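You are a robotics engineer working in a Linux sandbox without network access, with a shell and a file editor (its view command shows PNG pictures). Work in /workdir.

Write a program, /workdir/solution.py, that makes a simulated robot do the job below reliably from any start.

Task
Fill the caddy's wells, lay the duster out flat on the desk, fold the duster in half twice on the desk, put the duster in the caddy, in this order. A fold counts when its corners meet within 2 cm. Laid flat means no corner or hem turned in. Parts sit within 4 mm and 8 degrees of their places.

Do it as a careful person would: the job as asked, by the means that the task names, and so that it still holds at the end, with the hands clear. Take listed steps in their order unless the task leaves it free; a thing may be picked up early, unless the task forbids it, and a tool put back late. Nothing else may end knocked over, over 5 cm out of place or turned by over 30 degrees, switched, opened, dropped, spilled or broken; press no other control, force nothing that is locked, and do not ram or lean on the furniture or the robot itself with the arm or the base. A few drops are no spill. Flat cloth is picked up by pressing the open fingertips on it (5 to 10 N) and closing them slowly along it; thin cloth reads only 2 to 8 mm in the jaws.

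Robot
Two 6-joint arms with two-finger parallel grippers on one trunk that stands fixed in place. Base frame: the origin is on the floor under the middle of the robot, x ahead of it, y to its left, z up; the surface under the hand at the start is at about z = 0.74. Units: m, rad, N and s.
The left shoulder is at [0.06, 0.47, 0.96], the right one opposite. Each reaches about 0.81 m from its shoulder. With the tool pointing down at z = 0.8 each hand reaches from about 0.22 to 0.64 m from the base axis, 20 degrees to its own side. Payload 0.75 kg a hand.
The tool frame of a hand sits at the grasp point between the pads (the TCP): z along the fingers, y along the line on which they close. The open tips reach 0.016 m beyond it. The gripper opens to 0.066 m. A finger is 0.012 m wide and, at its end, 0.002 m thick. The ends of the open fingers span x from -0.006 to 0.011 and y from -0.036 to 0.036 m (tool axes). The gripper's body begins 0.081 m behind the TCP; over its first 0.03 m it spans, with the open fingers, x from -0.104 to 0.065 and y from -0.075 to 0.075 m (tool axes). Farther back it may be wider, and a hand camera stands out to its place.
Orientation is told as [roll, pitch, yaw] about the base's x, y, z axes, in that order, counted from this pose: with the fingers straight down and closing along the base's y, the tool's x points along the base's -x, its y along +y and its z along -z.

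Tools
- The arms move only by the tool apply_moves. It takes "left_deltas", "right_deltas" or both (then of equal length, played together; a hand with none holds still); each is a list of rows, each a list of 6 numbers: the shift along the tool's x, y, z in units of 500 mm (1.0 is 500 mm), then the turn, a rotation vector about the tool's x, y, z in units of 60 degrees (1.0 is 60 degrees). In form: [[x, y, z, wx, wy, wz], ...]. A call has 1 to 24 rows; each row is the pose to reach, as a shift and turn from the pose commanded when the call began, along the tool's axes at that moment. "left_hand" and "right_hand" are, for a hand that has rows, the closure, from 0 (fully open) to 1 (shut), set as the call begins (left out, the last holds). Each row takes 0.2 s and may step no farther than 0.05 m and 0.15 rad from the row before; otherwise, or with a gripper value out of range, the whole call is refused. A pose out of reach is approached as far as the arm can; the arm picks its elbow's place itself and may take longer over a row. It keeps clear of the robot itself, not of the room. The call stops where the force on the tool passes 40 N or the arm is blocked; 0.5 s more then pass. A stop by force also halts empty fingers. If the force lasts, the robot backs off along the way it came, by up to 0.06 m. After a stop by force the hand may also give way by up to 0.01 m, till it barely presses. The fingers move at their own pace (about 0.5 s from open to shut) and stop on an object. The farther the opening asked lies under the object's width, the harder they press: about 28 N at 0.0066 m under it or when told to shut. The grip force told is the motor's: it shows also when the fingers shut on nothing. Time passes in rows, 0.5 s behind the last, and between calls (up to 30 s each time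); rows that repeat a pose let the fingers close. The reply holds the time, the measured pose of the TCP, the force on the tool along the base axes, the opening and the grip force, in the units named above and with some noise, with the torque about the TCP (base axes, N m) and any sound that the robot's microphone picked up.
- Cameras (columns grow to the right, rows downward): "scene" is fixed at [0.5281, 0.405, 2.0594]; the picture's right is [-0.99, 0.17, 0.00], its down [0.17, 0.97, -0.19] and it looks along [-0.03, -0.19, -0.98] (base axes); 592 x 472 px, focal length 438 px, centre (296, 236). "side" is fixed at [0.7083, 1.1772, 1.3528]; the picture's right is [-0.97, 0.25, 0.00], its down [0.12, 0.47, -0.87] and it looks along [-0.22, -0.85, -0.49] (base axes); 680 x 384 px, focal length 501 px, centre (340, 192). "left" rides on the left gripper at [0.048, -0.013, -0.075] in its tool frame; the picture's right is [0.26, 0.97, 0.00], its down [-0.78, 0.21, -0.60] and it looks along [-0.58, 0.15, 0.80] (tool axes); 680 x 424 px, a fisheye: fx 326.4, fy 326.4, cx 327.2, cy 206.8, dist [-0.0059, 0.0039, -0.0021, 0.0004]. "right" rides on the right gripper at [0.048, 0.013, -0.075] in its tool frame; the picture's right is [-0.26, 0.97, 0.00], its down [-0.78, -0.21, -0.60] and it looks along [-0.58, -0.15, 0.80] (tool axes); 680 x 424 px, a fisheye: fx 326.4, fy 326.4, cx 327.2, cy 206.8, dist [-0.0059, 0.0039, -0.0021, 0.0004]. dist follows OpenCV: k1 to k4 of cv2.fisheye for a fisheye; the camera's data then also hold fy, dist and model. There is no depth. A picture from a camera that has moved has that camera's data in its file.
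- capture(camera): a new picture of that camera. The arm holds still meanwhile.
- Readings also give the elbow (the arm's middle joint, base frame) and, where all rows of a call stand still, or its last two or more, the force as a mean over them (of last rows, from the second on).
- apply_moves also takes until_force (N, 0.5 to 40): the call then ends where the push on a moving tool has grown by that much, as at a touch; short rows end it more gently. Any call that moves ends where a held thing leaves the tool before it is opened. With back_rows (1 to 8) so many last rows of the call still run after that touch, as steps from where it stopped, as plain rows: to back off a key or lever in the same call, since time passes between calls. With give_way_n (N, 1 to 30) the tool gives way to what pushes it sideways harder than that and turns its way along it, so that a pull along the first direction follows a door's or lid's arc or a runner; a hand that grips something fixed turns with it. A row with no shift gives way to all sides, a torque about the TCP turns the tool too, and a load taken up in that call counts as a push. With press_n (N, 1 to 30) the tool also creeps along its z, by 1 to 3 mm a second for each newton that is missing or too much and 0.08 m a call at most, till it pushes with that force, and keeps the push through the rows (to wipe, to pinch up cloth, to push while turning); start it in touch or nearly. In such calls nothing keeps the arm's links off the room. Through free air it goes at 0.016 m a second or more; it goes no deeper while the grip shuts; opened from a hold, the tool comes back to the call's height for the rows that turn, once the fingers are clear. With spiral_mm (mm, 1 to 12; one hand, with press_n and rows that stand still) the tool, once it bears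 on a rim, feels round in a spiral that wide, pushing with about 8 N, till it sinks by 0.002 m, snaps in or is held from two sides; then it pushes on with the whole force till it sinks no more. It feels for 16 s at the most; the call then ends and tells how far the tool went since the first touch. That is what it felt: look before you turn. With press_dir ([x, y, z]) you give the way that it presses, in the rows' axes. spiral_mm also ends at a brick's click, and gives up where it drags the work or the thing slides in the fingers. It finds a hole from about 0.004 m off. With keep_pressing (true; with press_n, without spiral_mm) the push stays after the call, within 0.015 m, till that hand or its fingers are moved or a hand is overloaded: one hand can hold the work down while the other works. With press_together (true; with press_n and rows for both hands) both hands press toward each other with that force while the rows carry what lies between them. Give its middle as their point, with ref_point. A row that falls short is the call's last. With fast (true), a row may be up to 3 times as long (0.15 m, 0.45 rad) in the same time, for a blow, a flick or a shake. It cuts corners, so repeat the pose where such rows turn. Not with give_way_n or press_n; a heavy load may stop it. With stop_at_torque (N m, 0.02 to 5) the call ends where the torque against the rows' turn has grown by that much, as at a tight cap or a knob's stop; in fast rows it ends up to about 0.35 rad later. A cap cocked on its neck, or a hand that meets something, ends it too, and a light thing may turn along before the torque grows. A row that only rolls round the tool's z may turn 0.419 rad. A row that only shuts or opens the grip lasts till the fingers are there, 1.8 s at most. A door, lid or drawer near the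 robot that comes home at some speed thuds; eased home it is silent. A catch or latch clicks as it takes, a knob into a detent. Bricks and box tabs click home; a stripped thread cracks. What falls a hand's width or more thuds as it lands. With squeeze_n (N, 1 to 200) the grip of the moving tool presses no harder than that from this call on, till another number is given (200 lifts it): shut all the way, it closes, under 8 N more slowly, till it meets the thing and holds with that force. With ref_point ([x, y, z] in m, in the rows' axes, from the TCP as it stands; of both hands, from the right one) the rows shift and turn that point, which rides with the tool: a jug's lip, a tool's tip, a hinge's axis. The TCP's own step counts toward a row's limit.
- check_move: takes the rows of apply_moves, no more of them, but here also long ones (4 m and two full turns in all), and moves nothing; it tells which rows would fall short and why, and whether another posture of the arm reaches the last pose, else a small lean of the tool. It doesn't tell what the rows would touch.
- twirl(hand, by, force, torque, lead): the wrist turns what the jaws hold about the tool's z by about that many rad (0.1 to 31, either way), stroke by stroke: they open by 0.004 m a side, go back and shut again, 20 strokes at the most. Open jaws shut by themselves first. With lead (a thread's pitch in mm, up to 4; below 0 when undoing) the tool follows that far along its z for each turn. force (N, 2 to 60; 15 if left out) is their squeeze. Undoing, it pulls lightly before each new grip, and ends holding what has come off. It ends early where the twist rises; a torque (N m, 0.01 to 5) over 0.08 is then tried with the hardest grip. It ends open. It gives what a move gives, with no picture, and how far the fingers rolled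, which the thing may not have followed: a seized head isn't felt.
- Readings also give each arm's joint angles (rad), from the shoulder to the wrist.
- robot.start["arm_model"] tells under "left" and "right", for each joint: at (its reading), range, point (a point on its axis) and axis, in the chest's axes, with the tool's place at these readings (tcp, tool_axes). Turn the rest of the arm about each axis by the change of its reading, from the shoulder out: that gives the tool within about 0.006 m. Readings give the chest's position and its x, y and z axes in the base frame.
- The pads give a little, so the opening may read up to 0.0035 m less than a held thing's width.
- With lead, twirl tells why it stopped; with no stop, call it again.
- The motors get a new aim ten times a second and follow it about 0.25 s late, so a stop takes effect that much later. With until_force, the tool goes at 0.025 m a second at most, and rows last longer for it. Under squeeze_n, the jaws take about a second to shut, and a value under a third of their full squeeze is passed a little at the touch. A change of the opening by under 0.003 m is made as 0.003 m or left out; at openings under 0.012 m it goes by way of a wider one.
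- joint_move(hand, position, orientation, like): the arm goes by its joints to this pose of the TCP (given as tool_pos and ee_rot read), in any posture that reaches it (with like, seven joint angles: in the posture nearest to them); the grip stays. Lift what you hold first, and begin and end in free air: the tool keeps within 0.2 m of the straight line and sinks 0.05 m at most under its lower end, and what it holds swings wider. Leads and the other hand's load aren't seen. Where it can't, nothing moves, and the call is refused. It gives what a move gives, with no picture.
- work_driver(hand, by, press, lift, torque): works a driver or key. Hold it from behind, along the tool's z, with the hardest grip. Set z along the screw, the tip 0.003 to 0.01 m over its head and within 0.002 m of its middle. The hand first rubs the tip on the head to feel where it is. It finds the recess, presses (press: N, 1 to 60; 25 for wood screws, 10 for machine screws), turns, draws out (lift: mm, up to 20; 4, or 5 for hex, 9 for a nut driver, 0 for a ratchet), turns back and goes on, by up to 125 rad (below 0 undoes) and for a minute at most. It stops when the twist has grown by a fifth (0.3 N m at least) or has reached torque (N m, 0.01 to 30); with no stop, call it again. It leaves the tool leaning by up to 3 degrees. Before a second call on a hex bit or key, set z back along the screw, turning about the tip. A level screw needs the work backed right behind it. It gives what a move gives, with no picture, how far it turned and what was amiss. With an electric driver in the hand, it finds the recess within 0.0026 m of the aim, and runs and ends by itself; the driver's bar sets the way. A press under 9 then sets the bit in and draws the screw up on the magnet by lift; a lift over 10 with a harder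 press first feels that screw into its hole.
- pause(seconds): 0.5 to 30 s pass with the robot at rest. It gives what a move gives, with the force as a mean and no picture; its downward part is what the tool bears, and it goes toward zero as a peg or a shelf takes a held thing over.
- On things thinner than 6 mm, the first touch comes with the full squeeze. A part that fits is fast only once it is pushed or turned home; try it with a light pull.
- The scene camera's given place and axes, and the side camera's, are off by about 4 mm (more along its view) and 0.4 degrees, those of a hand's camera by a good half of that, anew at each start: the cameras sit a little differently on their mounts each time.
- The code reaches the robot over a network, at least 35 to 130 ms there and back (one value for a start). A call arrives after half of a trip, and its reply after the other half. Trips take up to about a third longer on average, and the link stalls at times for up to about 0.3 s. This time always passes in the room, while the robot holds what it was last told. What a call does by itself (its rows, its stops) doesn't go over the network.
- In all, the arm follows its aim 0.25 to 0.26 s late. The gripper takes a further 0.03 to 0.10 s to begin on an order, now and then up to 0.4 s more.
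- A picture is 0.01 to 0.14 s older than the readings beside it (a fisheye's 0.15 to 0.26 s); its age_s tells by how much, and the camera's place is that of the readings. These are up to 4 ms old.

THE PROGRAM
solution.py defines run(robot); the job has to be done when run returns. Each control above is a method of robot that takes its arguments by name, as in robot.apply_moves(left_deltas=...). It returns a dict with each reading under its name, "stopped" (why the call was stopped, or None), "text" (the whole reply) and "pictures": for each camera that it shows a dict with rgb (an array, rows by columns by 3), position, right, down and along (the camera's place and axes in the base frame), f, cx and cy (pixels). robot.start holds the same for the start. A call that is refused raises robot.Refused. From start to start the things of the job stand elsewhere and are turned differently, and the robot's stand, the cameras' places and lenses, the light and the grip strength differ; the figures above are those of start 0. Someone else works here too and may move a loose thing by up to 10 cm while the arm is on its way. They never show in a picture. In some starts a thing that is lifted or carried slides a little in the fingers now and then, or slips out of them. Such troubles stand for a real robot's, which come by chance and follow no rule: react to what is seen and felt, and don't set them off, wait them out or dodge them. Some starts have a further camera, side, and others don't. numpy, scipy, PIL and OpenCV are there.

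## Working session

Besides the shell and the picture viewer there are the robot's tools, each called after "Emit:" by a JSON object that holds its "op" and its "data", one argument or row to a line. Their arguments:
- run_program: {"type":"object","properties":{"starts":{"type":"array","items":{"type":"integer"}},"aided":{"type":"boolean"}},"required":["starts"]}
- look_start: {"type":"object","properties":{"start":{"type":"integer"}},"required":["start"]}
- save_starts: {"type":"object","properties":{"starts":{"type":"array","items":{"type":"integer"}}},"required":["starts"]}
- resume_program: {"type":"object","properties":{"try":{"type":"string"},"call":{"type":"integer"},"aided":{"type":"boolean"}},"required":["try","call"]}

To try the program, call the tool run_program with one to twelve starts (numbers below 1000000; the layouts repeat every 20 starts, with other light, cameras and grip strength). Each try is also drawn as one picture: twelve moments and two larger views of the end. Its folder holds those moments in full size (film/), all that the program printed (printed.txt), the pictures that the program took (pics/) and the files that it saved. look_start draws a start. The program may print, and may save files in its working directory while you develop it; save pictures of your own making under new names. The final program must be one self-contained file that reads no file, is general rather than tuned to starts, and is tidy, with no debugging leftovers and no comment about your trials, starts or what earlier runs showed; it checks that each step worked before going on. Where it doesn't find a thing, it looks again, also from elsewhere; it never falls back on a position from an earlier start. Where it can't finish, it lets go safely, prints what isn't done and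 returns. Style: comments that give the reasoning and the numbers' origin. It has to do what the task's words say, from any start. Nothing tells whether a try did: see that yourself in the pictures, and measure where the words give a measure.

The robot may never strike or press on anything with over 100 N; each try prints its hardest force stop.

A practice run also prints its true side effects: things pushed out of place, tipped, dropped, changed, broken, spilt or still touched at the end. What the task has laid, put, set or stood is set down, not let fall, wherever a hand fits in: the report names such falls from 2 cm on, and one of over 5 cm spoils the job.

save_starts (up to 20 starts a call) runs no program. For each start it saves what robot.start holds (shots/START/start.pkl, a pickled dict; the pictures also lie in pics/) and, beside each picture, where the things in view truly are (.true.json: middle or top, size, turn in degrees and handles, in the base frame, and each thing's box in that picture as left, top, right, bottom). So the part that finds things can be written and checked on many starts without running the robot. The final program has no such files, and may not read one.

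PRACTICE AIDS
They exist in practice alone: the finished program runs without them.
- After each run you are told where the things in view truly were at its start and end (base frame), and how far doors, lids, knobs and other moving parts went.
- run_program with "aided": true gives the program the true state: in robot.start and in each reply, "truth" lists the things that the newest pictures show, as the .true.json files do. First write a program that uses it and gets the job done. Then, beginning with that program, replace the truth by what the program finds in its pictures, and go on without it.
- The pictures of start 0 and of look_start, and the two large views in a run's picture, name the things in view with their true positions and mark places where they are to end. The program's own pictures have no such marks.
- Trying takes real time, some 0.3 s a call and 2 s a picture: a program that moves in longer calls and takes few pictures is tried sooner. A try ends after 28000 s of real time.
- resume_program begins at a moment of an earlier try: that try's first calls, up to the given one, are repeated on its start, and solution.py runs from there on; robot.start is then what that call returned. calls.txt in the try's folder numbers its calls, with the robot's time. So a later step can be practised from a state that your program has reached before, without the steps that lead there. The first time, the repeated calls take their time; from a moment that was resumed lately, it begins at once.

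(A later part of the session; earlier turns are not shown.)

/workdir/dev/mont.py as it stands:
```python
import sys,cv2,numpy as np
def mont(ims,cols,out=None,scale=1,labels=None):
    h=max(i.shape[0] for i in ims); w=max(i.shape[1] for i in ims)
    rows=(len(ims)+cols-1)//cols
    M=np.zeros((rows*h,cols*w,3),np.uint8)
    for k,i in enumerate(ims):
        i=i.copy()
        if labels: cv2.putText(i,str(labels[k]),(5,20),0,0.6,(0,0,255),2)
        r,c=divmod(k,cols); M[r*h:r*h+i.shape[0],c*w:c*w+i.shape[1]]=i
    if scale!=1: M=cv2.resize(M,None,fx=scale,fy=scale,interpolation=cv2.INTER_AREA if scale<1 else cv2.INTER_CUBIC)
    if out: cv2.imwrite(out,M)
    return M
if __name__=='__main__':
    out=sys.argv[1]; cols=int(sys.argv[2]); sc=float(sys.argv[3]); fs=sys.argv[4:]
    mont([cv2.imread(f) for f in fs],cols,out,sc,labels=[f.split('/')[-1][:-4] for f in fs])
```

View /workdir/dev/a.png

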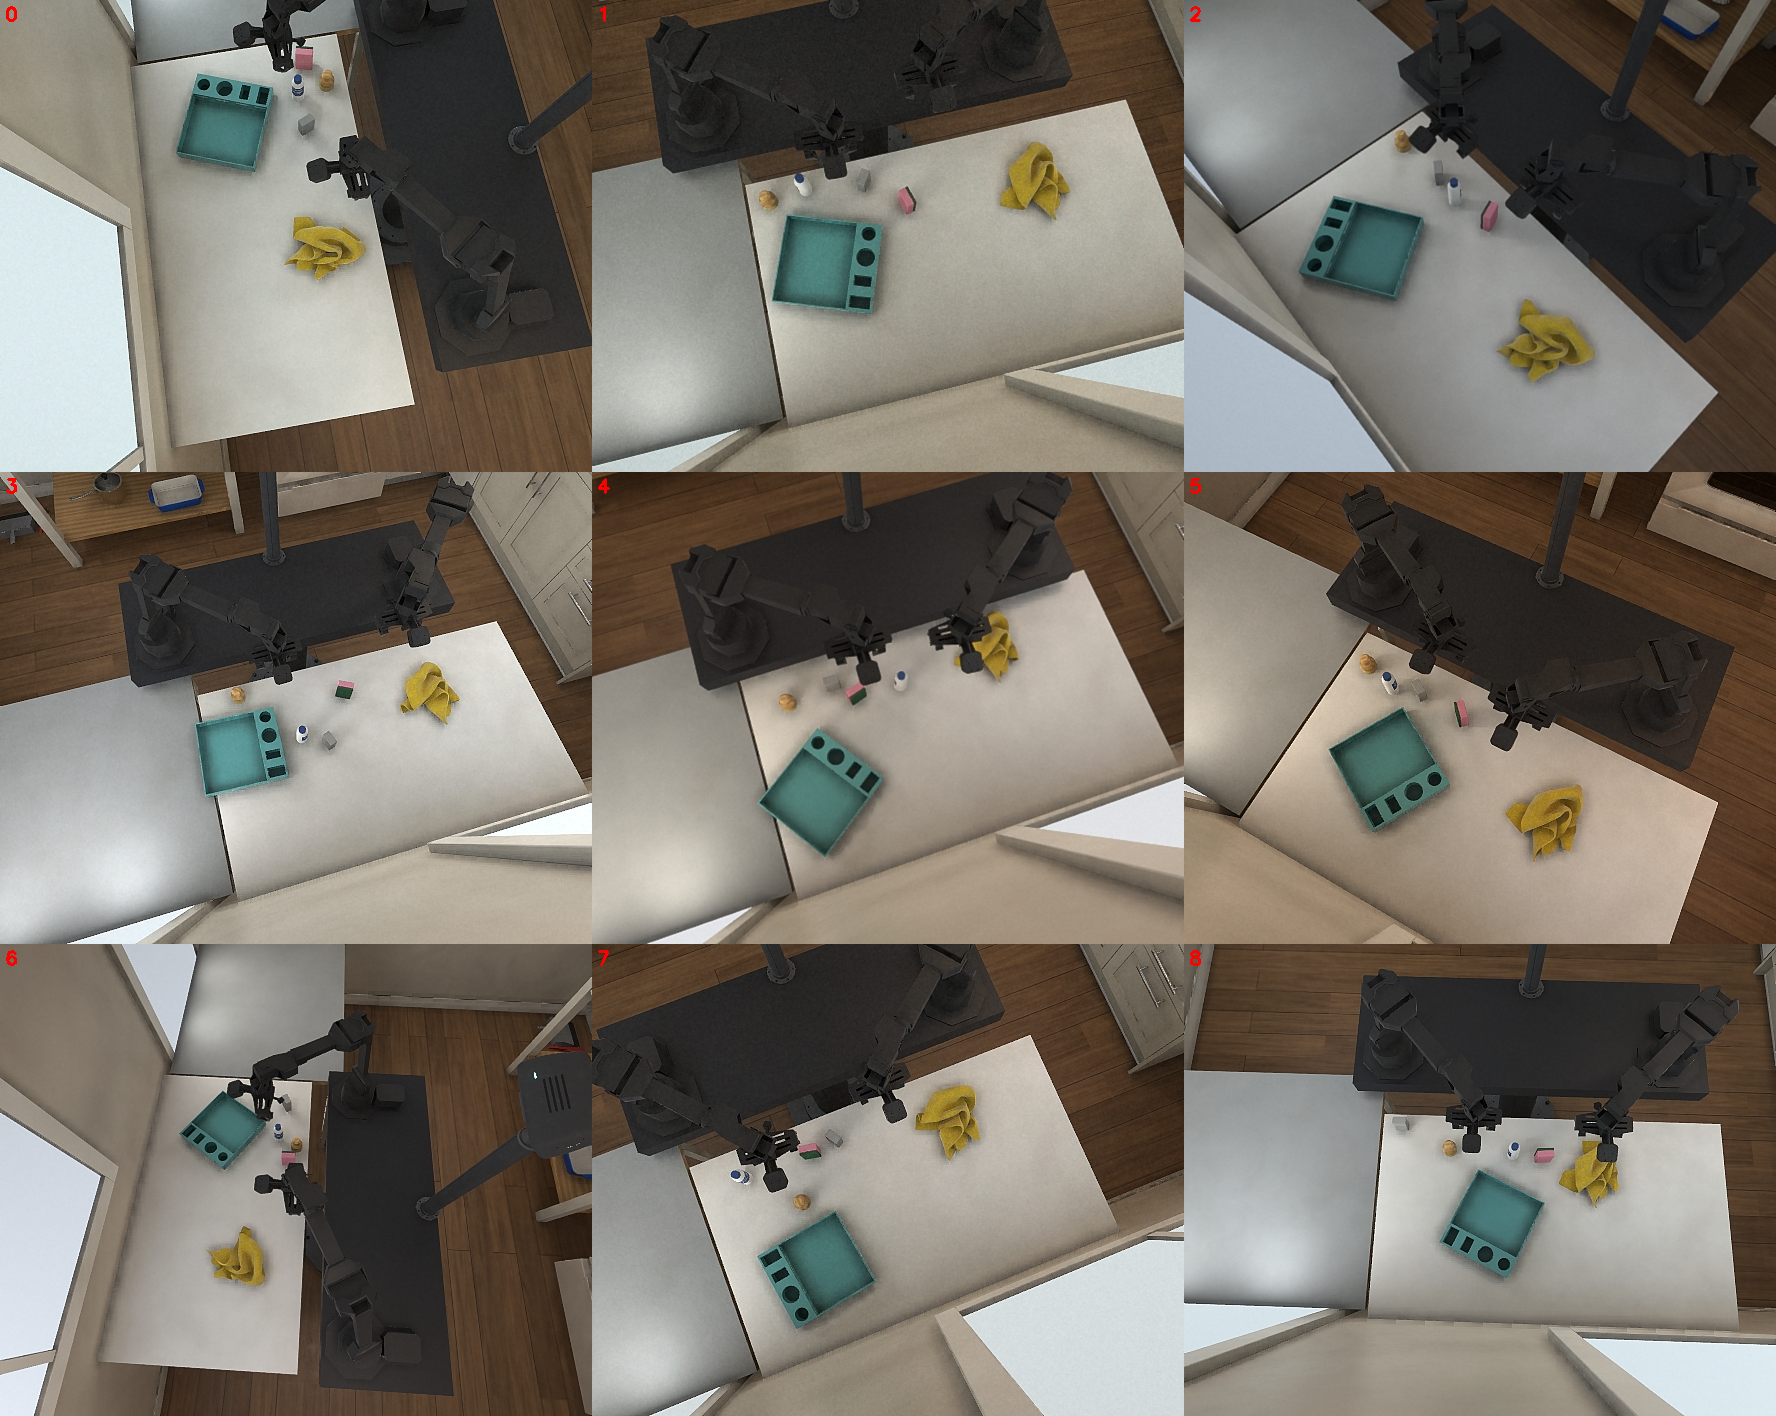

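View /workdir/dev/b.png

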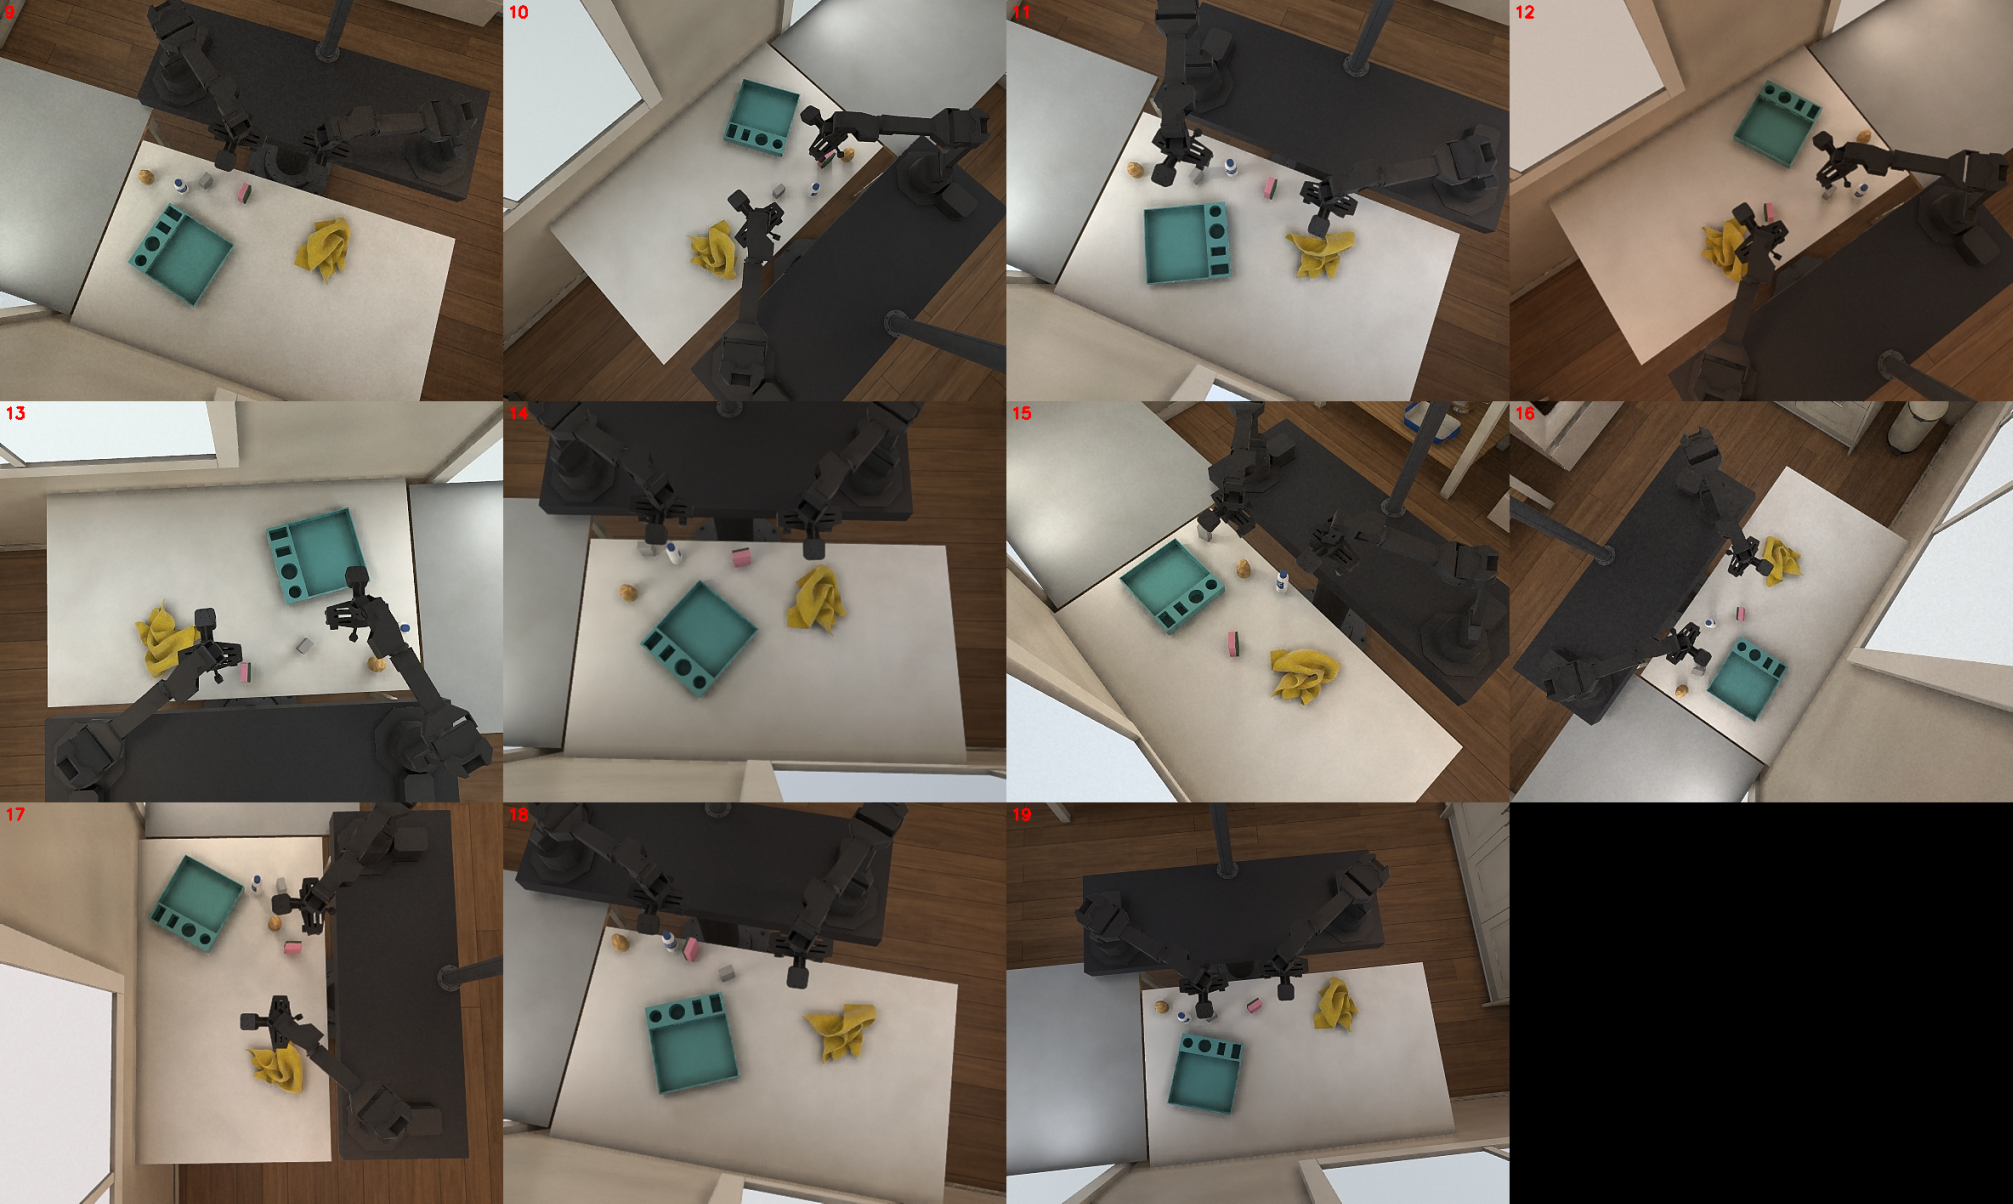

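```bash
cd /workdir; python3 - <<'E'
import json,glob
for i in range(20):
    T={}
    for f in glob.glob(f'shots/{i}/pics/*.true.json'):
        for t in json.load(open(f))['things']:
            T[t['name']+('_top' if 'top' in t else '')]=t
    print('---',i)
    for k,t in T.items():
        if k=='duster': print('  ',k,t['centre'],t['top_z'],t['lies_open'])
        else: print('  ',k,t.get('centre',t.get('top')),t['size'],t['yaw'],t.get('tilt') or '')
E
```

```text
--- 0
   caddy [0.658, -0.248, 0.76] [0.25, 0.276, 0.04] 158.0 
   polish bottle [0.415, -0.307, 0.797] [0.038, 0.038, 0.114] 150.0 
   pot brush [0.317, -0.331, 0.776] [0.05, 0.05, 0.073] -156.0 
   pumice block [0.409, -0.189, 0.775] [0.026, 0.046, 0.07] -67.0 
   dry sponge [0.377, -0.412, 0.782] [0.03, 0.055, 0.085] -104.0 
   duster [0.425, 0.207, 0.762] 0.799 0.28
   desk_top [0.599, 0.09, 0.74] [1.18, 0.68] 90.0 
   caddy_top [0.671, -0.217, 0.745] [0.238, 0.196] 158.0 
--- 1
   caddy [0.543, -0.214, 0.76] [0.25, 0.276, 0.04] -20.0 
   polish bottle [0.307, -0.236, 0.797] [0.038, 0.038, 0.114] -46.0 
   pot brush [0.32, -0.347, 0.776] [0.05, 0.05, 0.073] -39.0 
   pumice block [0.33, -0.064, 0.775] [0.026, 0.046, 0.07] -124.0 
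   dry sponge [0.422, 0.044, 0.782] [0.03, 0.055, 0.085] 104.0 
   duster [0.443, 0.437, 0.763] 0.805 0.28
   desk_top [0.599, 0.19, 0.74] [1.18, 0.68] 90.0 
   caddy_top [0.532, -0.246, 0.745] [0.238, 0.196] -20.0 
--- 2
   caddy [0.636, -0.173, 0.76] [0.25, 0.276, 0.04] -146.0 
   polish bottle [0.339, -0.124, 0.797] [0.038, 0.038, 0.114] -72.0 
   pot brush [0.334, -0.386, 0.776] [0.05, 0.05, 0.073] -114.0 
   pumice block [0.325, -0.215, 0.775] [0.026, 0.046, 0.07] -35.0 
   dry sponge [0.313, -0.001, 0.782] [0.03, 0.055, 0.085] -68.0 
   duster [0.444, 0.367, 0.763] 0.802 0.28
   desk_top [0.549, 0.14, 0.74] [1.18, 0.68] 90.0 
   caddy_top [0.617, -0.145, 0.745] [0.238, 0.196] -146.0 
--- 3
   caddy [0.499, -0.297, 0.76] [0.25, 0.276, 0.04] -2.0 
   polish bottle [0.506, -0.085, 0.797] [0.038, 0.038, 0.114] 162.0 
   pot brush [0.298, -0.265, 0.776] [0.05, 0.05, 0.073] -85.0 
   pumice block [0.548, -0.001, 0.775] [0.026, 0.046, 0.07] 108.0 
   dry sponge [0.386, 0.106, 0.782] [0.03, 0.055, 0.085] -27.0 
   duster [0.467, 0.413, 0.761] 0.804 0.28
   desk_top [0.599, 0.19, 0.74] [1.18, 0.68] 90.0 
   caddy_top [0.498, -0.331, 0.745] [0.238, 0.196] -2.0 
--- 4
   caddy [0.577, -0.357, 0.76] [0.25, 0.276, 0.04] 35.0 
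   polish bottle [0.339, -0.032, 0.797] [0.038, 0.038, 0.114] -63.0 
   pot brush [0.287, -0.382, 0.776] [0.05, 0.05, 0.073] 130.0 
   pumice block [0.275, -0.234, 0.775] [0.026, 0.046, 0.07] 178.0 
   dry sponge [0.333, -0.173, 0.782] [0.03, 0.055, 0.085] 18.0 
   duster [0.31, 0.287, 0.762] 0.804 0.28
   desk_top [0.499, 0.09, 0.74] [1.18, 0.68] 90.0 
   caddy_top [0.596, -0.385, 0.745] [0.238, 0.196] 35.0 
--- 5
   caddy [0.555, -0.154, 0.76] [0.25, 0.276, 0.04] -30.0 
   polish bottle [0.334, -0.279, 0.797] [0.038, 0.038, 0.114] -120.0 
   pot brush [0.303, -0.385, 0.776] [0.05, 0.05, 0.073] 178.0 
   pumice block [0.307, -0.193, 0.775] [0.026, 0.046, 0.07] 146.0 
   dry sponge [0.317, -0.042, 0.782] [0.03, 0.055, 0.085] -48.0 
   duster [0.468, 0.329, 0.763] 0.8 0.28
   desk_top [0.549, 0.14, 0.74] [1.18, 0.68] 90.0 
   caddy_top [0.538, -0.184, 0.745] [0.238, 0.196] -30.0 
--- 6
   caddy [0.623, -0.329, 0.76] [0.25, 0.276, 0.04] -35.0 
   polish bottle [0.379, -0.306, 0.797] [0.038, 0.038, 0.114] -153.0 
   pot brush [0.301, -0.269, 0.776] [0.05, 0.05, 0.073] 94.0 
   pumice block [0.356, -0.467, 0.775] [0.026, 0.046, 0.07] 30.0 
   dry sponge [0.331, -0.196, 0.782] [0.03, 0.055, 0.085] -90.0 
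   duster [0.492, 0.225, 0.76] 0.804 0.29
   desk_top [0.599, -0.01, 0.74] [1.18, 0.68] 90.0 
   caddy_top [0.603, -0.357, 0.745] [0.238, 0.196] -35.0 
--- 7
   caddy [0.7, -0.236, 0.76] [0.25, 0.276, 0.04] -171.0 
   polish bottle [0.352, -0.349, 0.797] [0.038, 0.038, 0.114] 154.0 
   pot brush [0.491, -0.209, 0.776] [0.05, 0.05, 0.073] -137.0 
   pumice block [0.343, -0.041, 0.775] [0.026, 0.046, 0.07] -57.0 
   dry sponge [0.355, -0.125, 0.782] [0.03, 0.055, 0.085] -11.0 
   duster [0.419, 0.338, 0.762] 0.802 0.31
   desk_top [0.599, 0.09, 0.74] [1.18, 0.68] 90.0 
   caddy_top [0.695, -0.202, 0.745] [0.238, 0.196] -171.0 
--- 8
   caddy [0.628, -0.114, 0.76] [0.25, 0.276, 0.04] -116.0 
   polish bottle [0.386, -0.049, 0.797] [0.038, 0.038, 0.114] -27.0 
   pot brush [0.375, -0.268, 0.776] [0.05, 0.05, 0.073] 142.0 
   pumice block [0.296, -0.44, 0.775] [0.026, 0.046, 0.07] 1.0 
   dry sponge [0.396, 0.055, 0.782] [0.03, 0.055, 0.085] -177.0 
   duster [0.442, 0.238, 0.763] 0.799 0.29
   desk_top [0.599, 0.09, 0.74] [1.18, 0.68] 90.0 
   caddy_top [0.598, -0.099, 0.745] [0.238, 0.196] -116.0 
--- 9
   caddy [0.653, -0.268, 0.76] [0.25, 0.276, 0.04] 165.0 
   polish bottle [0.432, -0.348, 0.797] [0.038, 0.038, 0.114] 115.0 
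   pot brush [0.434, -0.488, 0.776] [0.05, 0.05, 0.073] 166.0 
   pumice block [0.383, -0.275, 0.775] [0.026, 0.046, 0.07] 69.0 
   dry sponge [0.385, -0.127, 0.782] [0.03, 0.055, 0.085] 84.0 
   duster [0.479, 0.211, 0.762] 0.799 0.29
   desk_top [0.649, 0.04, 0.74] [1.18, 0.68] 90.0 
   caddy_top [0.662, -0.236, 0.745] [0.238, 0.196] 165.0 
--- 10
   caddy [0.685, -0.235, 0.76] [0.25, 0.276, 0.04] 29.0 
   polish bottle [0.318, -0.151, 0.797] [0.038, 0.038, 0.114] -74.0 
   pot brush [0.325, -0.366, 0.776] [0.05, 0.05, 0.073] 106.0 
   pumice block [0.411, -0.056, 0.775] [0.026, 0.046, 0.07] 177.0 
   dry sponge [0.372, -0.283, 0.782] [0.03, 0.055, 0.085] 176.0 
   duster [0.414, 0.287, 0.763] 0.802 0.27
   desk_top [0.599, 0.09, 0.74] [1.18, 0.68] 90.0 
   caddy_top [0.702, -0.264, 0.745] [0.238, 0.196] 29.0 
--- 11
   caddy [0.577, -0.308, 0.76] [0.25, 0.276, 0.04] 28.0 
   polish bottle [0.288, -0.269, 0.797] [0.038, 0.038, 0.114] 147.0 
   pot brush [0.414, -0.58, 0.776] [0.05, 0.05, 0.073] -7.0 
   pumice block [0.355, -0.372, 0.775] [0.026, 0.046, 0.07] -104.0 
   dry sponge [0.304, -0.118, 0.782] [0.03, 0.055, 0.085] 93.0 
   duster [0.437, 0.124, 0.766] 0.838 0.23
   desk_top [0.549, -0.06, 0.74] [1.18, 0.68] 90.0 
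   caddy_top [0.593, -0.339, 0.745] [0.238, 0.196] 28.0 
--- 12
   caddy [0.704, -0.207, 0.76] [0.25, 0.276, 0.04] -154.0 
   polish bottle [0.303, -0.29, 0.797] [0.038, 0.038, 0.114] -107.0 
   pot brush [0.466, -0.448, 0.776] [0.05, 0.05, 0.073] 98.0 
   pumice block [0.367, -0.2, 0.775] [0.026, 0.046, 0.07] -166.0 
   dry sponge [0.431, 0.031, 0.782] [0.03, 0.055, 0.085] 63.0 
   duster [0.408, 0.23, 0.764] 0.803 0.27
   desk_top [0.599, 0.09, 0.74] [1.18, 0.68] 90.0 
   caddy_top [0.689, -0.176, 0.745] [0.238, 0.196] -154.0 
--- 13
   caddy [0.642, -0.245, 0.76] [0.25, 0.276, 0.04] 12.0 
   polish bottle [0.396, -0.481, 0.797] [0.038, 0.038, 0.114] 110.0 
   pot brush [0.287, -0.413, 0.776] [0.05, 0.05, 0.073] -148.0 
   pumice block [0.355, -0.186, 0.775] [0.026, 0.046, 0.07] -134.0 
   dry sponge [0.283, 0.002, 0.782] [0.03, 0.055, 0.085] -93.0 
   duster [0.394, 0.257, 0.761] 0.801 0.28
   desk_top [0.549, 0.04, 0.74] [1.18, 0.68] 90.0 
   caddy_top [0.65, -0.279, 0.745] [0.238, 0.196] 12.0 
--- 14
   caddy [0.583, -0.068, 0.76] [0.25, 0.276, 0.04] -129.0 
   polish bottle [0.316, -0.163, 0.797] [0.038, 0.038, 0.114] -113.0 
   pot brush [0.443, -0.306, 0.776] [0.05, 0.05, 0.073] -15.0 
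   pumice block [0.295, -0.257, 0.775] [0.026, 0.046, 0.07] 180.0 
   dry sponge [0.323, 0.055, 0.782] [0.03, 0.055, 0.085] -166.0 
   duster [0.455, 0.308, 0.762] 0.798 0.29
   desk_top [0.599, 0.14, 0.74] [1.18, 0.68] 90.0 
   caddy_top [0.557, -0.047, 0.745] [0.238, 0.196] -129.0 
--- 15
   caddy [0.571, -0.321, 0.76] [0.25, 0.276, 0.04] 1.0 
   polish bottle [0.288, -0.06, 0.797] [0.038, 0.038, 0.114] 57.0 
   pot brush [0.345, -0.2, 0.776] [0.05, 0.05, 0.073] 46.0 
   pumice block [0.352, -0.412, 0.775] [0.026, 0.046, 0.07] 18.0 
   dry sponge [0.559, 0.001, 0.782] [0.03, 0.055, 0.085] 141.0 
   duster [0.452, 0.218, 0.762] 0.805 0.28
   desk_top [0.599, 0.09, 0.74] [1.18, 0.68] 90.0 
   caddy_top [0.572, -0.355, 0.745] [0.238, 0.196] 1.0 
--- 16
   caddy [0.606, -0.1, 0.76] [0.25, 0.276, 0.04] 2.0 
   polish bottle [0.337, 0.009, 0.797] [0.038, 0.038, 0.114] -161.0 
   pot brush [0.396, -0.306, 0.776] [0.05, 0.05, 0.073] -147.0 
   pumice block [0.41, -0.194, 0.775] [0.026, 0.046, 0.07] -75.0 
   dry sponge [0.423, 0.116, 0.782] [0.03, 0.055, 0.085] -151.0 
   duster [0.433, 0.427, 0.762] 0.801 0.28
   desk_top [0.549, 0.24, 0.74] [1.18, 0.68] 90.0 
   caddy_top [0.607, -0.134, 0.745] [0.238, 0.196] 2.0 
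--- 17
   caddy [0.672, -0.299, 0.76] [0.25, 0.276, 0.04] -30.0 
   polish bottle [0.451, -0.355, 0.797] [0.038, 0.038, 0.114] 84.0 
   pot brush [0.386, -0.221, 0.776] [0.05, 0.05, 0.073] 171.0 
   pumice block [0.361, -0.353, 0.775] [0.026, 0.046, 0.07] 14.0 
   dry sponge [0.325, -0.126, 0.782] [0.03, 0.055, 0.085] -92.0 
   duster [0.38, 0.298, 0.762] 0.802 0.28
   desk_top [0.549, 0.04, 0.74] [1.18, 0.68] 90.0 
   caddy_top [0.655, -0.329, 0.745] [0.238, 0.196] -30.0 
--- 18
   caddy [0.591, 0.066, 0.76] [0.25, 0.276, 0.04] 112.0 
   polish bottle [0.284, -0.068, 0.797] [0.038, 0.038, 0.114] 121.0 
   pot brush [0.307, -0.238, 0.776] [0.05, 0.05, 0.073] -111.0 
   pumice block [0.354, 0.134, 0.775] [0.026, 0.046, 0.07] 35.0 
   dry sponge [0.296, 0.003, 0.782] [0.03, 0.055, 0.085] -100.0 
   duster [0.468, 0.536, 0.766] 0.828 0.26
   desk_top [0.599, 0.29, 0.74] [1.18, 0.68] 90.0 
   caddy_top [0.623, 0.079, 0.745] [0.238, 0.196] 112.0 
--- 19
   caddy [0.616, -0.162, 0.76] [0.25, 0.276, 0.04] 74.0 
   polish bottle [0.39, -0.23, 0.797] [0.038, 0.038, 0.114] 67.0 
   pot brush [0.333, -0.325, 0.776] [0.05, 0.05, 0.073] 139.0 
   pumice block [0.393, -0.128, 0.775] [0.026, 0.046, 0.07] -153.0 
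   dry sponge [0.371, 0.053, 0.782] [0.03, 0.055, 0.085] -152.0 
   duster [0.403, 0.393, 0.763] 0.8 0.27
   desk_top [0.599, 0.19, 0.74] [1.18, 0.68] 90.0 
   caddy_top [0.649, -0.172, 0.745] [0.238, 0.196] 74.0 
```

```bash
cd /workdir; python3 - <<'E'
import sys; sys.path.insert(0,'dev')
from mont import *
import pickle,json
S=[pickle.load(open(f'shots/{i}/start.pkl','rb')) for i in range(20)]
ims=[s['pictures']['right']['rgb'][:,:,::-1] for s in S]
mont([ims[i] for i in (1,3,7,9,15,18)],3,'dev/a.png',0.9,(1,3,7,9,15,18))
crops=[]
for i in range(20):
  for cam in ('right','left'):
    for t in json.load(open(f'shots/{i}/pics/000_{cam}.true.json'))['things']:
        if t['name'] in ('pot brush','polish bottle','dry sponge','pumice block') and 'box' in t:
            l,tp,r,b=t['box']
            if l>3 and tp>3 and r<676 and b<420:
                cx,cy=(l+r)//2,(tp+b)//2
                im=cv2.getRectSubPix(np.ascontiguousarray(S[i]['pictures'][cam]['rgb'][:,:,::-1]),(130,130),(cx,cy))
                crops.append((t['name'],cv2.resize(im,None,fx=1.7,fy=1.7,interpolation=cv2.INTER_CUBIC)))
crops.sort(key=lambda c:c[0])
print(len(crops))
mont([c[1] for c in crops][:40],8,'dev/b.png')
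for i,s in enumerate(S):
    p=s['pictures']['side']; print(i,np.round(p['position'],2),np.round(p['along'],2),p['f'])
E
```

```text
80
0 [0.71 1.18 1.35] [-0.22 -0.85 -0.49] 501.4
1 [0.7  1.34 1.22] [-0.22 -0.9  -0.36] 527.5
2 [ 0.77 -1.26  1.5 ] [-0.25  0.85 -0.45] 527.5
3 [0.08 1.2  1.11] [ 0.3  -0.89 -0.33] 440.9
4 [ 0.33 -1.03  1.31] [ 0.14  0.87 -0.47] 493.8
5 [0.4  1.65 1.25] [ 0.01 -0.95 -0.31] 527.5
6 [ 0.27 -1.08  1.37] [ 0.29  0.83 -0.47] 515.8
7 [0.45 1.87 1.71] [ 0.01 -0.88 -0.47] 527.5
8 [0.45 1.25 1.25] [-0.   -0.91 -0.41] 485.0
9 [ 0.33 -1.45  1.25] [ 0.22  0.94 -0.27] 527.5
10 [ 0.78 -1.01  1.26] [-0.19  0.87 -0.46] 406.3
11 [ 0.6  -1.22  1.18] [-0.03  0.93 -0.36] 514.6
12 [0.39 1.18 1.38] [ 0.03 -0.84 -0.54] 433.6
13 [0.37 1.19 1.18] [ 0.01 -0.93 -0.37] 507.3
14 [ 0.13 -1.    1.13] [ 0.46  0.85 -0.26] 527.5
15 [ 0.38 -1.37  1.41] [ 0.12  0.91 -0.39] 527.5
16 [0.39 1.33 1.36] [ 0.01 -0.86 -0.52] 420.8
17 [ 0.58 -1.1   1.21] [-0.05  0.9  -0.42] 507.2
18 [0.52 1.8  1.23] [-0.03 -0.96 -0.29] 527.5
19 [0.66 1.35 1.09] [-0.21 -0.95 -0.24] 527.5
```

View /workdir/dev/a.png

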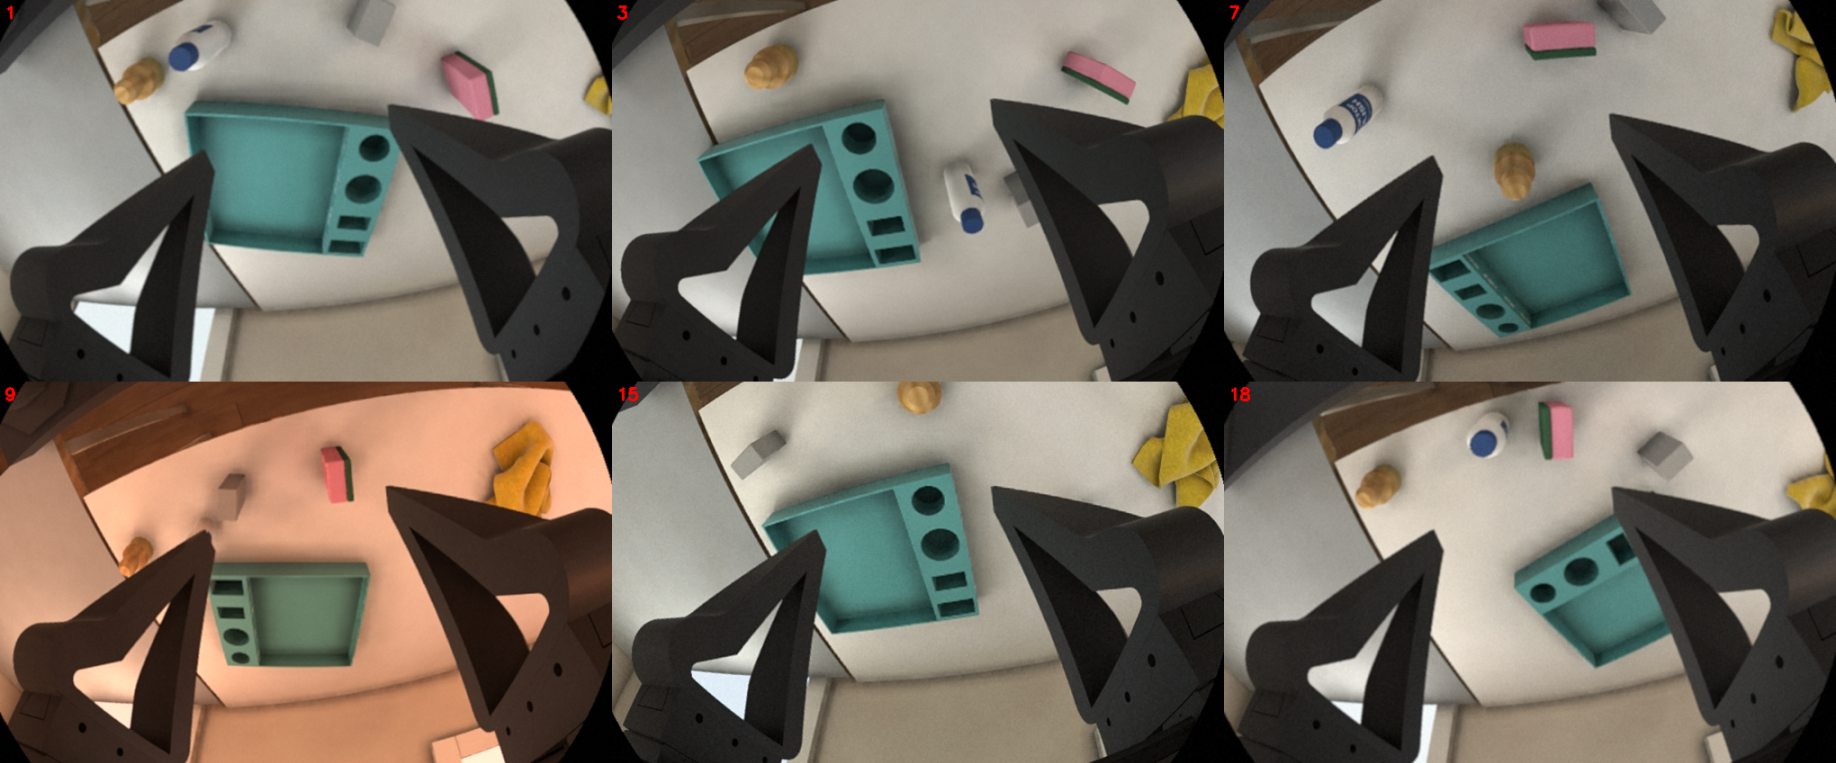

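View /workdir/dev/b.png

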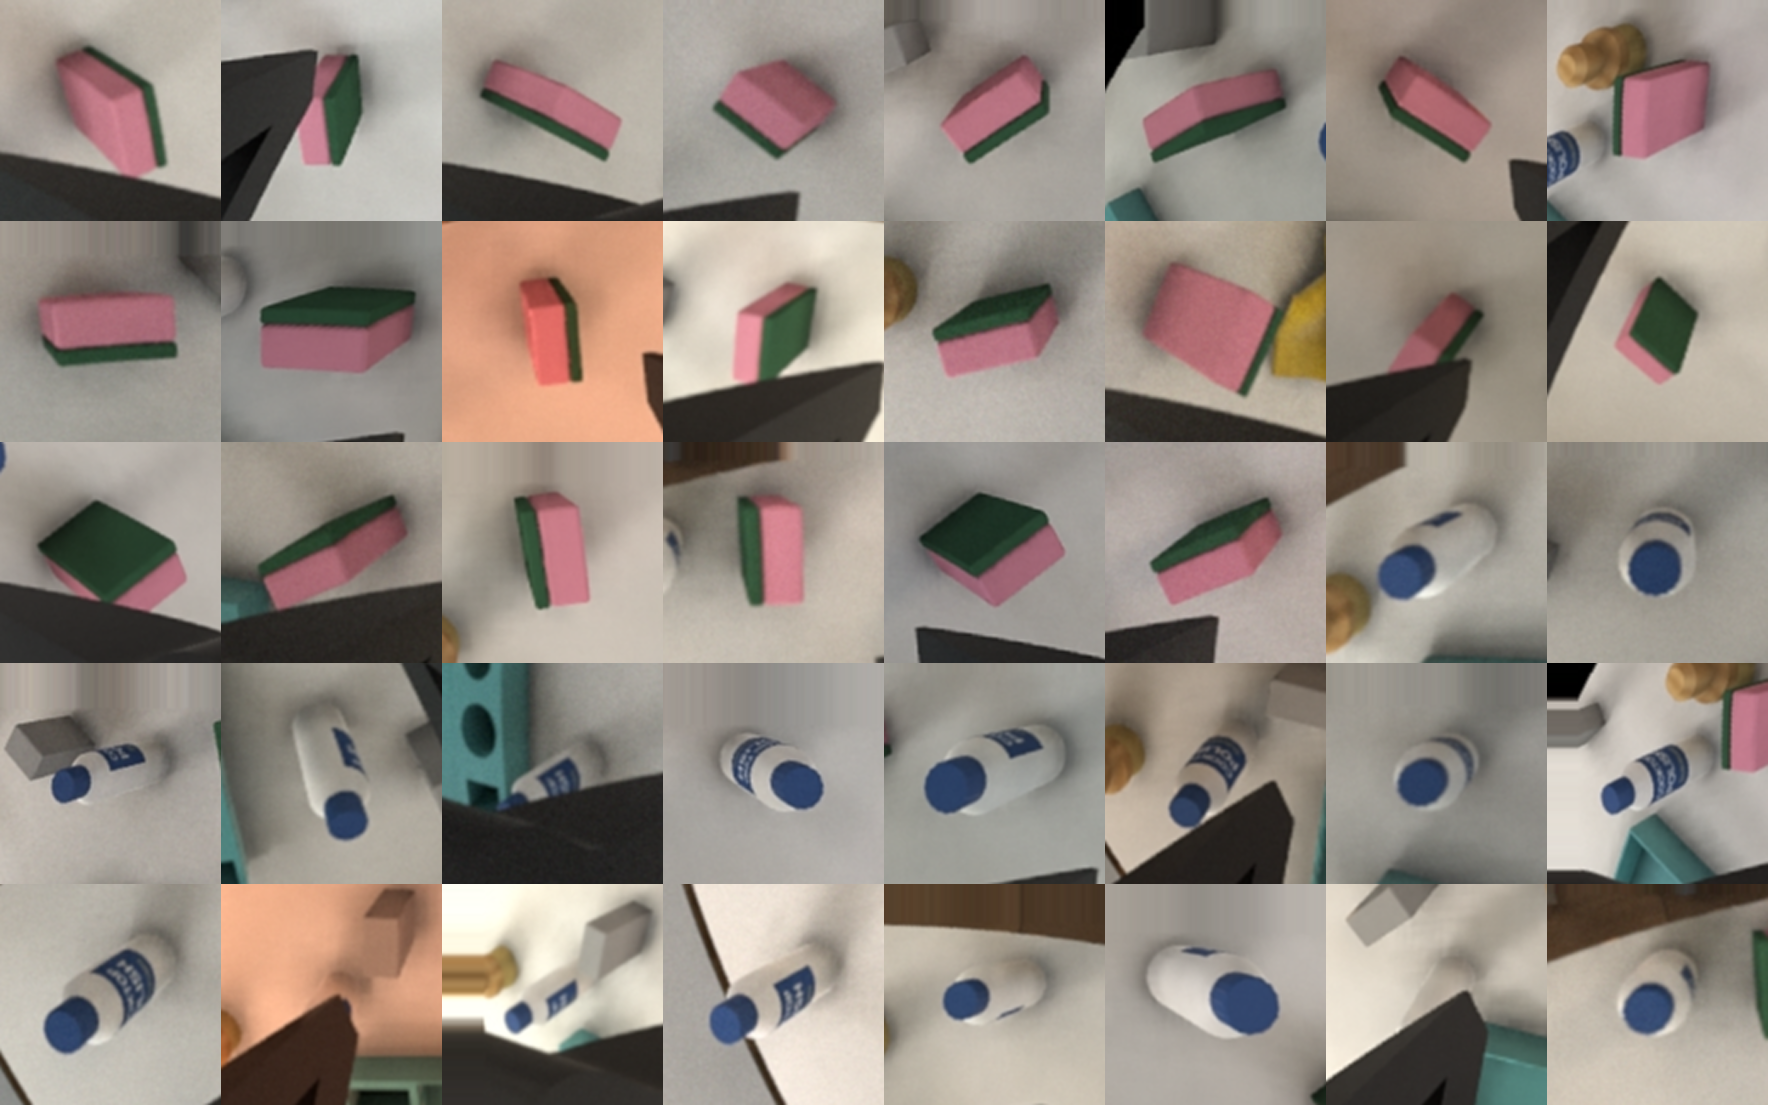

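```bash
cd /workdir; cat > dev/truth.py <<'E'
import json,glob,pickle,numpy as np
def truth(i):
    T={}
    for f in glob.glob(f'/workdir/shots/{i}/pics/*.true.json'):
        for t in json.load(open(f))['things']:
            T[t['name']+('_top' if 'top' in t else '')]=t
    return T
def start(i): return pickle.load(open(f'/workdir/shots/{i}/start.pkl','rb'))
E
python3 - <<'E'
import sys; sys.path.insert(0,'dev')
from truth import *
import cv2
from mont import mont
ims=[]
for i in range(20):
    T=truth(i); c=np.array(T['caddy']['centre'][:2]); a=np.radians(T['caddy']['yaw']); R=np.array([[np.cos(a),-np.sin(a)],[np.sin(a),np.cos(a)]])
    out=[]
    for x in (-0.092,-0.03,0.035,0.09):
        w=c+R@[x,0.101]; out.append('%.2f/%.2f'%(np.linalg.norm(w-[0.06,-0.47]),np.linalg.norm(w-[0.06,0.47])))
    t=np.array(T['caddy_top']['top'][:2])
    it=['%.2f/%.2f'%(np.linalg.norm(np.array(T[n]['centre'][:2])-[0.06,-0.47]),np.linalg.norm(np.array(T[n]['centre'][:2])-[0.06,0.47])) for n in ('polish bottle','pot brush','pumice block','dry sponge')]
    print(i,'wells',out,'tray %.2f/%.2f'%(np.linalg.norm(t-[0.06,-0.47]),np.linalg.norm(t-[0.06,0.47])),'items',it)
    p=start(i)['pictures']['scene']
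    u,v=np.meshgrid(np.arange(-0.15,0.15,0.001),np.arange(0.16,-0.16,-0.001))
    P=np.dstack([c[0]+R[0,0]*u+R[0,1]*v,c[1]+R[1,0]*u+R[1,1]*v,0*u+0.78])-p['position']
    z=P@p['along']; ims.append(cv2.remap(p['rgb'][:,:,::-1],(p['cx']-.5+p['f']*(P@p['right'])/z).astype('f4'),(p['cy']-.5+p['f']*(P@p['down'])/z).astype('f4'),cv2.INTER_CUBIC))
mont(ims[:10],5,'dev/a.png',0.8)
E
```

```text
0 wells ['0.65/1.06', '0.60/1.01', '0.55/0.96', '0.50/0.91'] tray 0.66/0.92 items ['0.39/0.85', '0.29/0.84', '0.45/0.75', '0.32/0.94']
1 wells ['0.58/0.70', '0.61/0.76', '0.65/0.82', '0.68/0.86'] tray 0.52/0.86 items ['0.34/0.75', '0.29/0.86', '0.49/0.60', '0.63/0.56']
2 wells ['0.76/0.98', '0.70/0.97', '0.63/0.96', '0.58/0.96'] tray 0.64/0.83 items ['0.44/0.66', '0.29/0.90', '0.37/0.73', '0.53/0.53']
3 wells ['0.45/0.75', '0.50/0.78', '0.55/0.82', '0.60/0.86'] tray 0.46/0.91 items ['0.59/0.71', '0.31/0.77', '0.68/0.68', '0.66/0.49']
4 wells ['0.41/0.88', '0.47/0.88', '0.53/0.87', '0.59/0.87'] tray 0.54/1.01 items ['0.52/0.57', '0.24/0.88', '0.32/0.74', '0.40/0.70']
5 wells ['0.65/0.68', '0.67/0.74', '0.69/0.80', '0.72/0.85'] tray 0.56/0.81 items ['0.33/0.80', '0.26/0.89', '0.37/0.71', '0.50/0.57']
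6 wells ['0.61/0.86', '0.64/0.92', '0.68/0.98', '0.72/1.04'] tray 0.55/0.99 items ['0.36/0.84', '0.31/0.78', '0.30/0.98', '0.39/0.72']
7 wells ['0.76/1.09', '0.70/1.05', '0.63/1.02', '0.58/1.00'] tray 0.69/0.92 items ['0.32/0.87', '0.50/0.80', '0.51/0.58', '0.45/0.66']
8 wells ['0.80/0.89', '0.75/0.90', '0.70/0.92', '0.66/0.94'] tray 0.65/0.78 items ['0.53/0.61', '0.37/0.80', '0.24/0.94', '0.62/0.53']
9 wells ['0.66/1.08', '0.60/1.03', '0.55/0.98', '0.50/0.94'] tray 0.65/0.93 items ['0.39/0.90', '0.37/1.03', '0.38/0.81', '0.47/0.68']
10 wells ['0.57/0.83', '0.63/0.84', '0.70/0.85', '0.75/0.87'] tray 0.67/0.98 items ['0.41/0.67', '0.28/0.88', '0.54/0.63', '0.36/0.82']
11 wells ['0.44/0.83', '0.50/0.83', '0.57/0.84', '0.62/0.85'] tray 0.55/0.97 items ['0.30/0.77', '0.37/1.11', '0.31/0.89', '0.43/0.64']
12 wells ['0.80/1.06', '0.74/1.04', '0.68/1.02', '0.62/1.01'] tray 0.69/0.90 items ['0.30/0.80', '0.41/1.00', '0.41/0.74', '0.62/0.57']
13 wells ['0.56/0.79', '0.62/0.82', '0.68/0.85', '0.73/0.88'] tray 0.62/0.95 items ['0.34/1.01', '0.23/0.91', '0.41/0.72', '0.52/0.52']
14 wells ['0.78/0.85', '0.72/0.85', '0.66/0.86', '0.61/0.86'] tray 0.65/0.72 items ['0.40/0.68', '0.42/0.87', '0.32/0.76', '0.59/0.49']
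15 wells ['0.49/0.81', '0.54/0.84', '0.60/0.88', '0.65/0.91'] tray 0.52/0.97 items ['0.47/0.58', '0.39/0.73', '0.30/0.93', '0.69/0.68']
16 wells ['0.65/0.65', '0.70/0.70', '0.75/0.74', '0.79/0.79'] tray 0.64/0.81 items ['0.55/0.54', '0.37/0.85', '0.45/0.75', '0.69/0.51']
17 wells ['0.66/0.86', '0.69/0.92', '0.73/0.98', '0.77/1.04'] tray 0.61/1.00 items ['0.41/0.91', '0.41/0.76', '0.32/0.88', '0.43/0.65']
18 wells ['0.63/0.71', '0.65/0.65', '0.68/0.59', '0.71/0.54'] tray 0.79/0.69 items ['0.46/0.58', '0.34/0.75', '0.67/0.45', '0.53/0.52']
19 wells ['0.50/0.82', '0.55/0.78', '0.60/0.74', '0.64/0.71'] tray 0.66/0.87 items ['0.41/0.77', '0.31/0.84', '0.48/0.68', '0.61/0.52']
```

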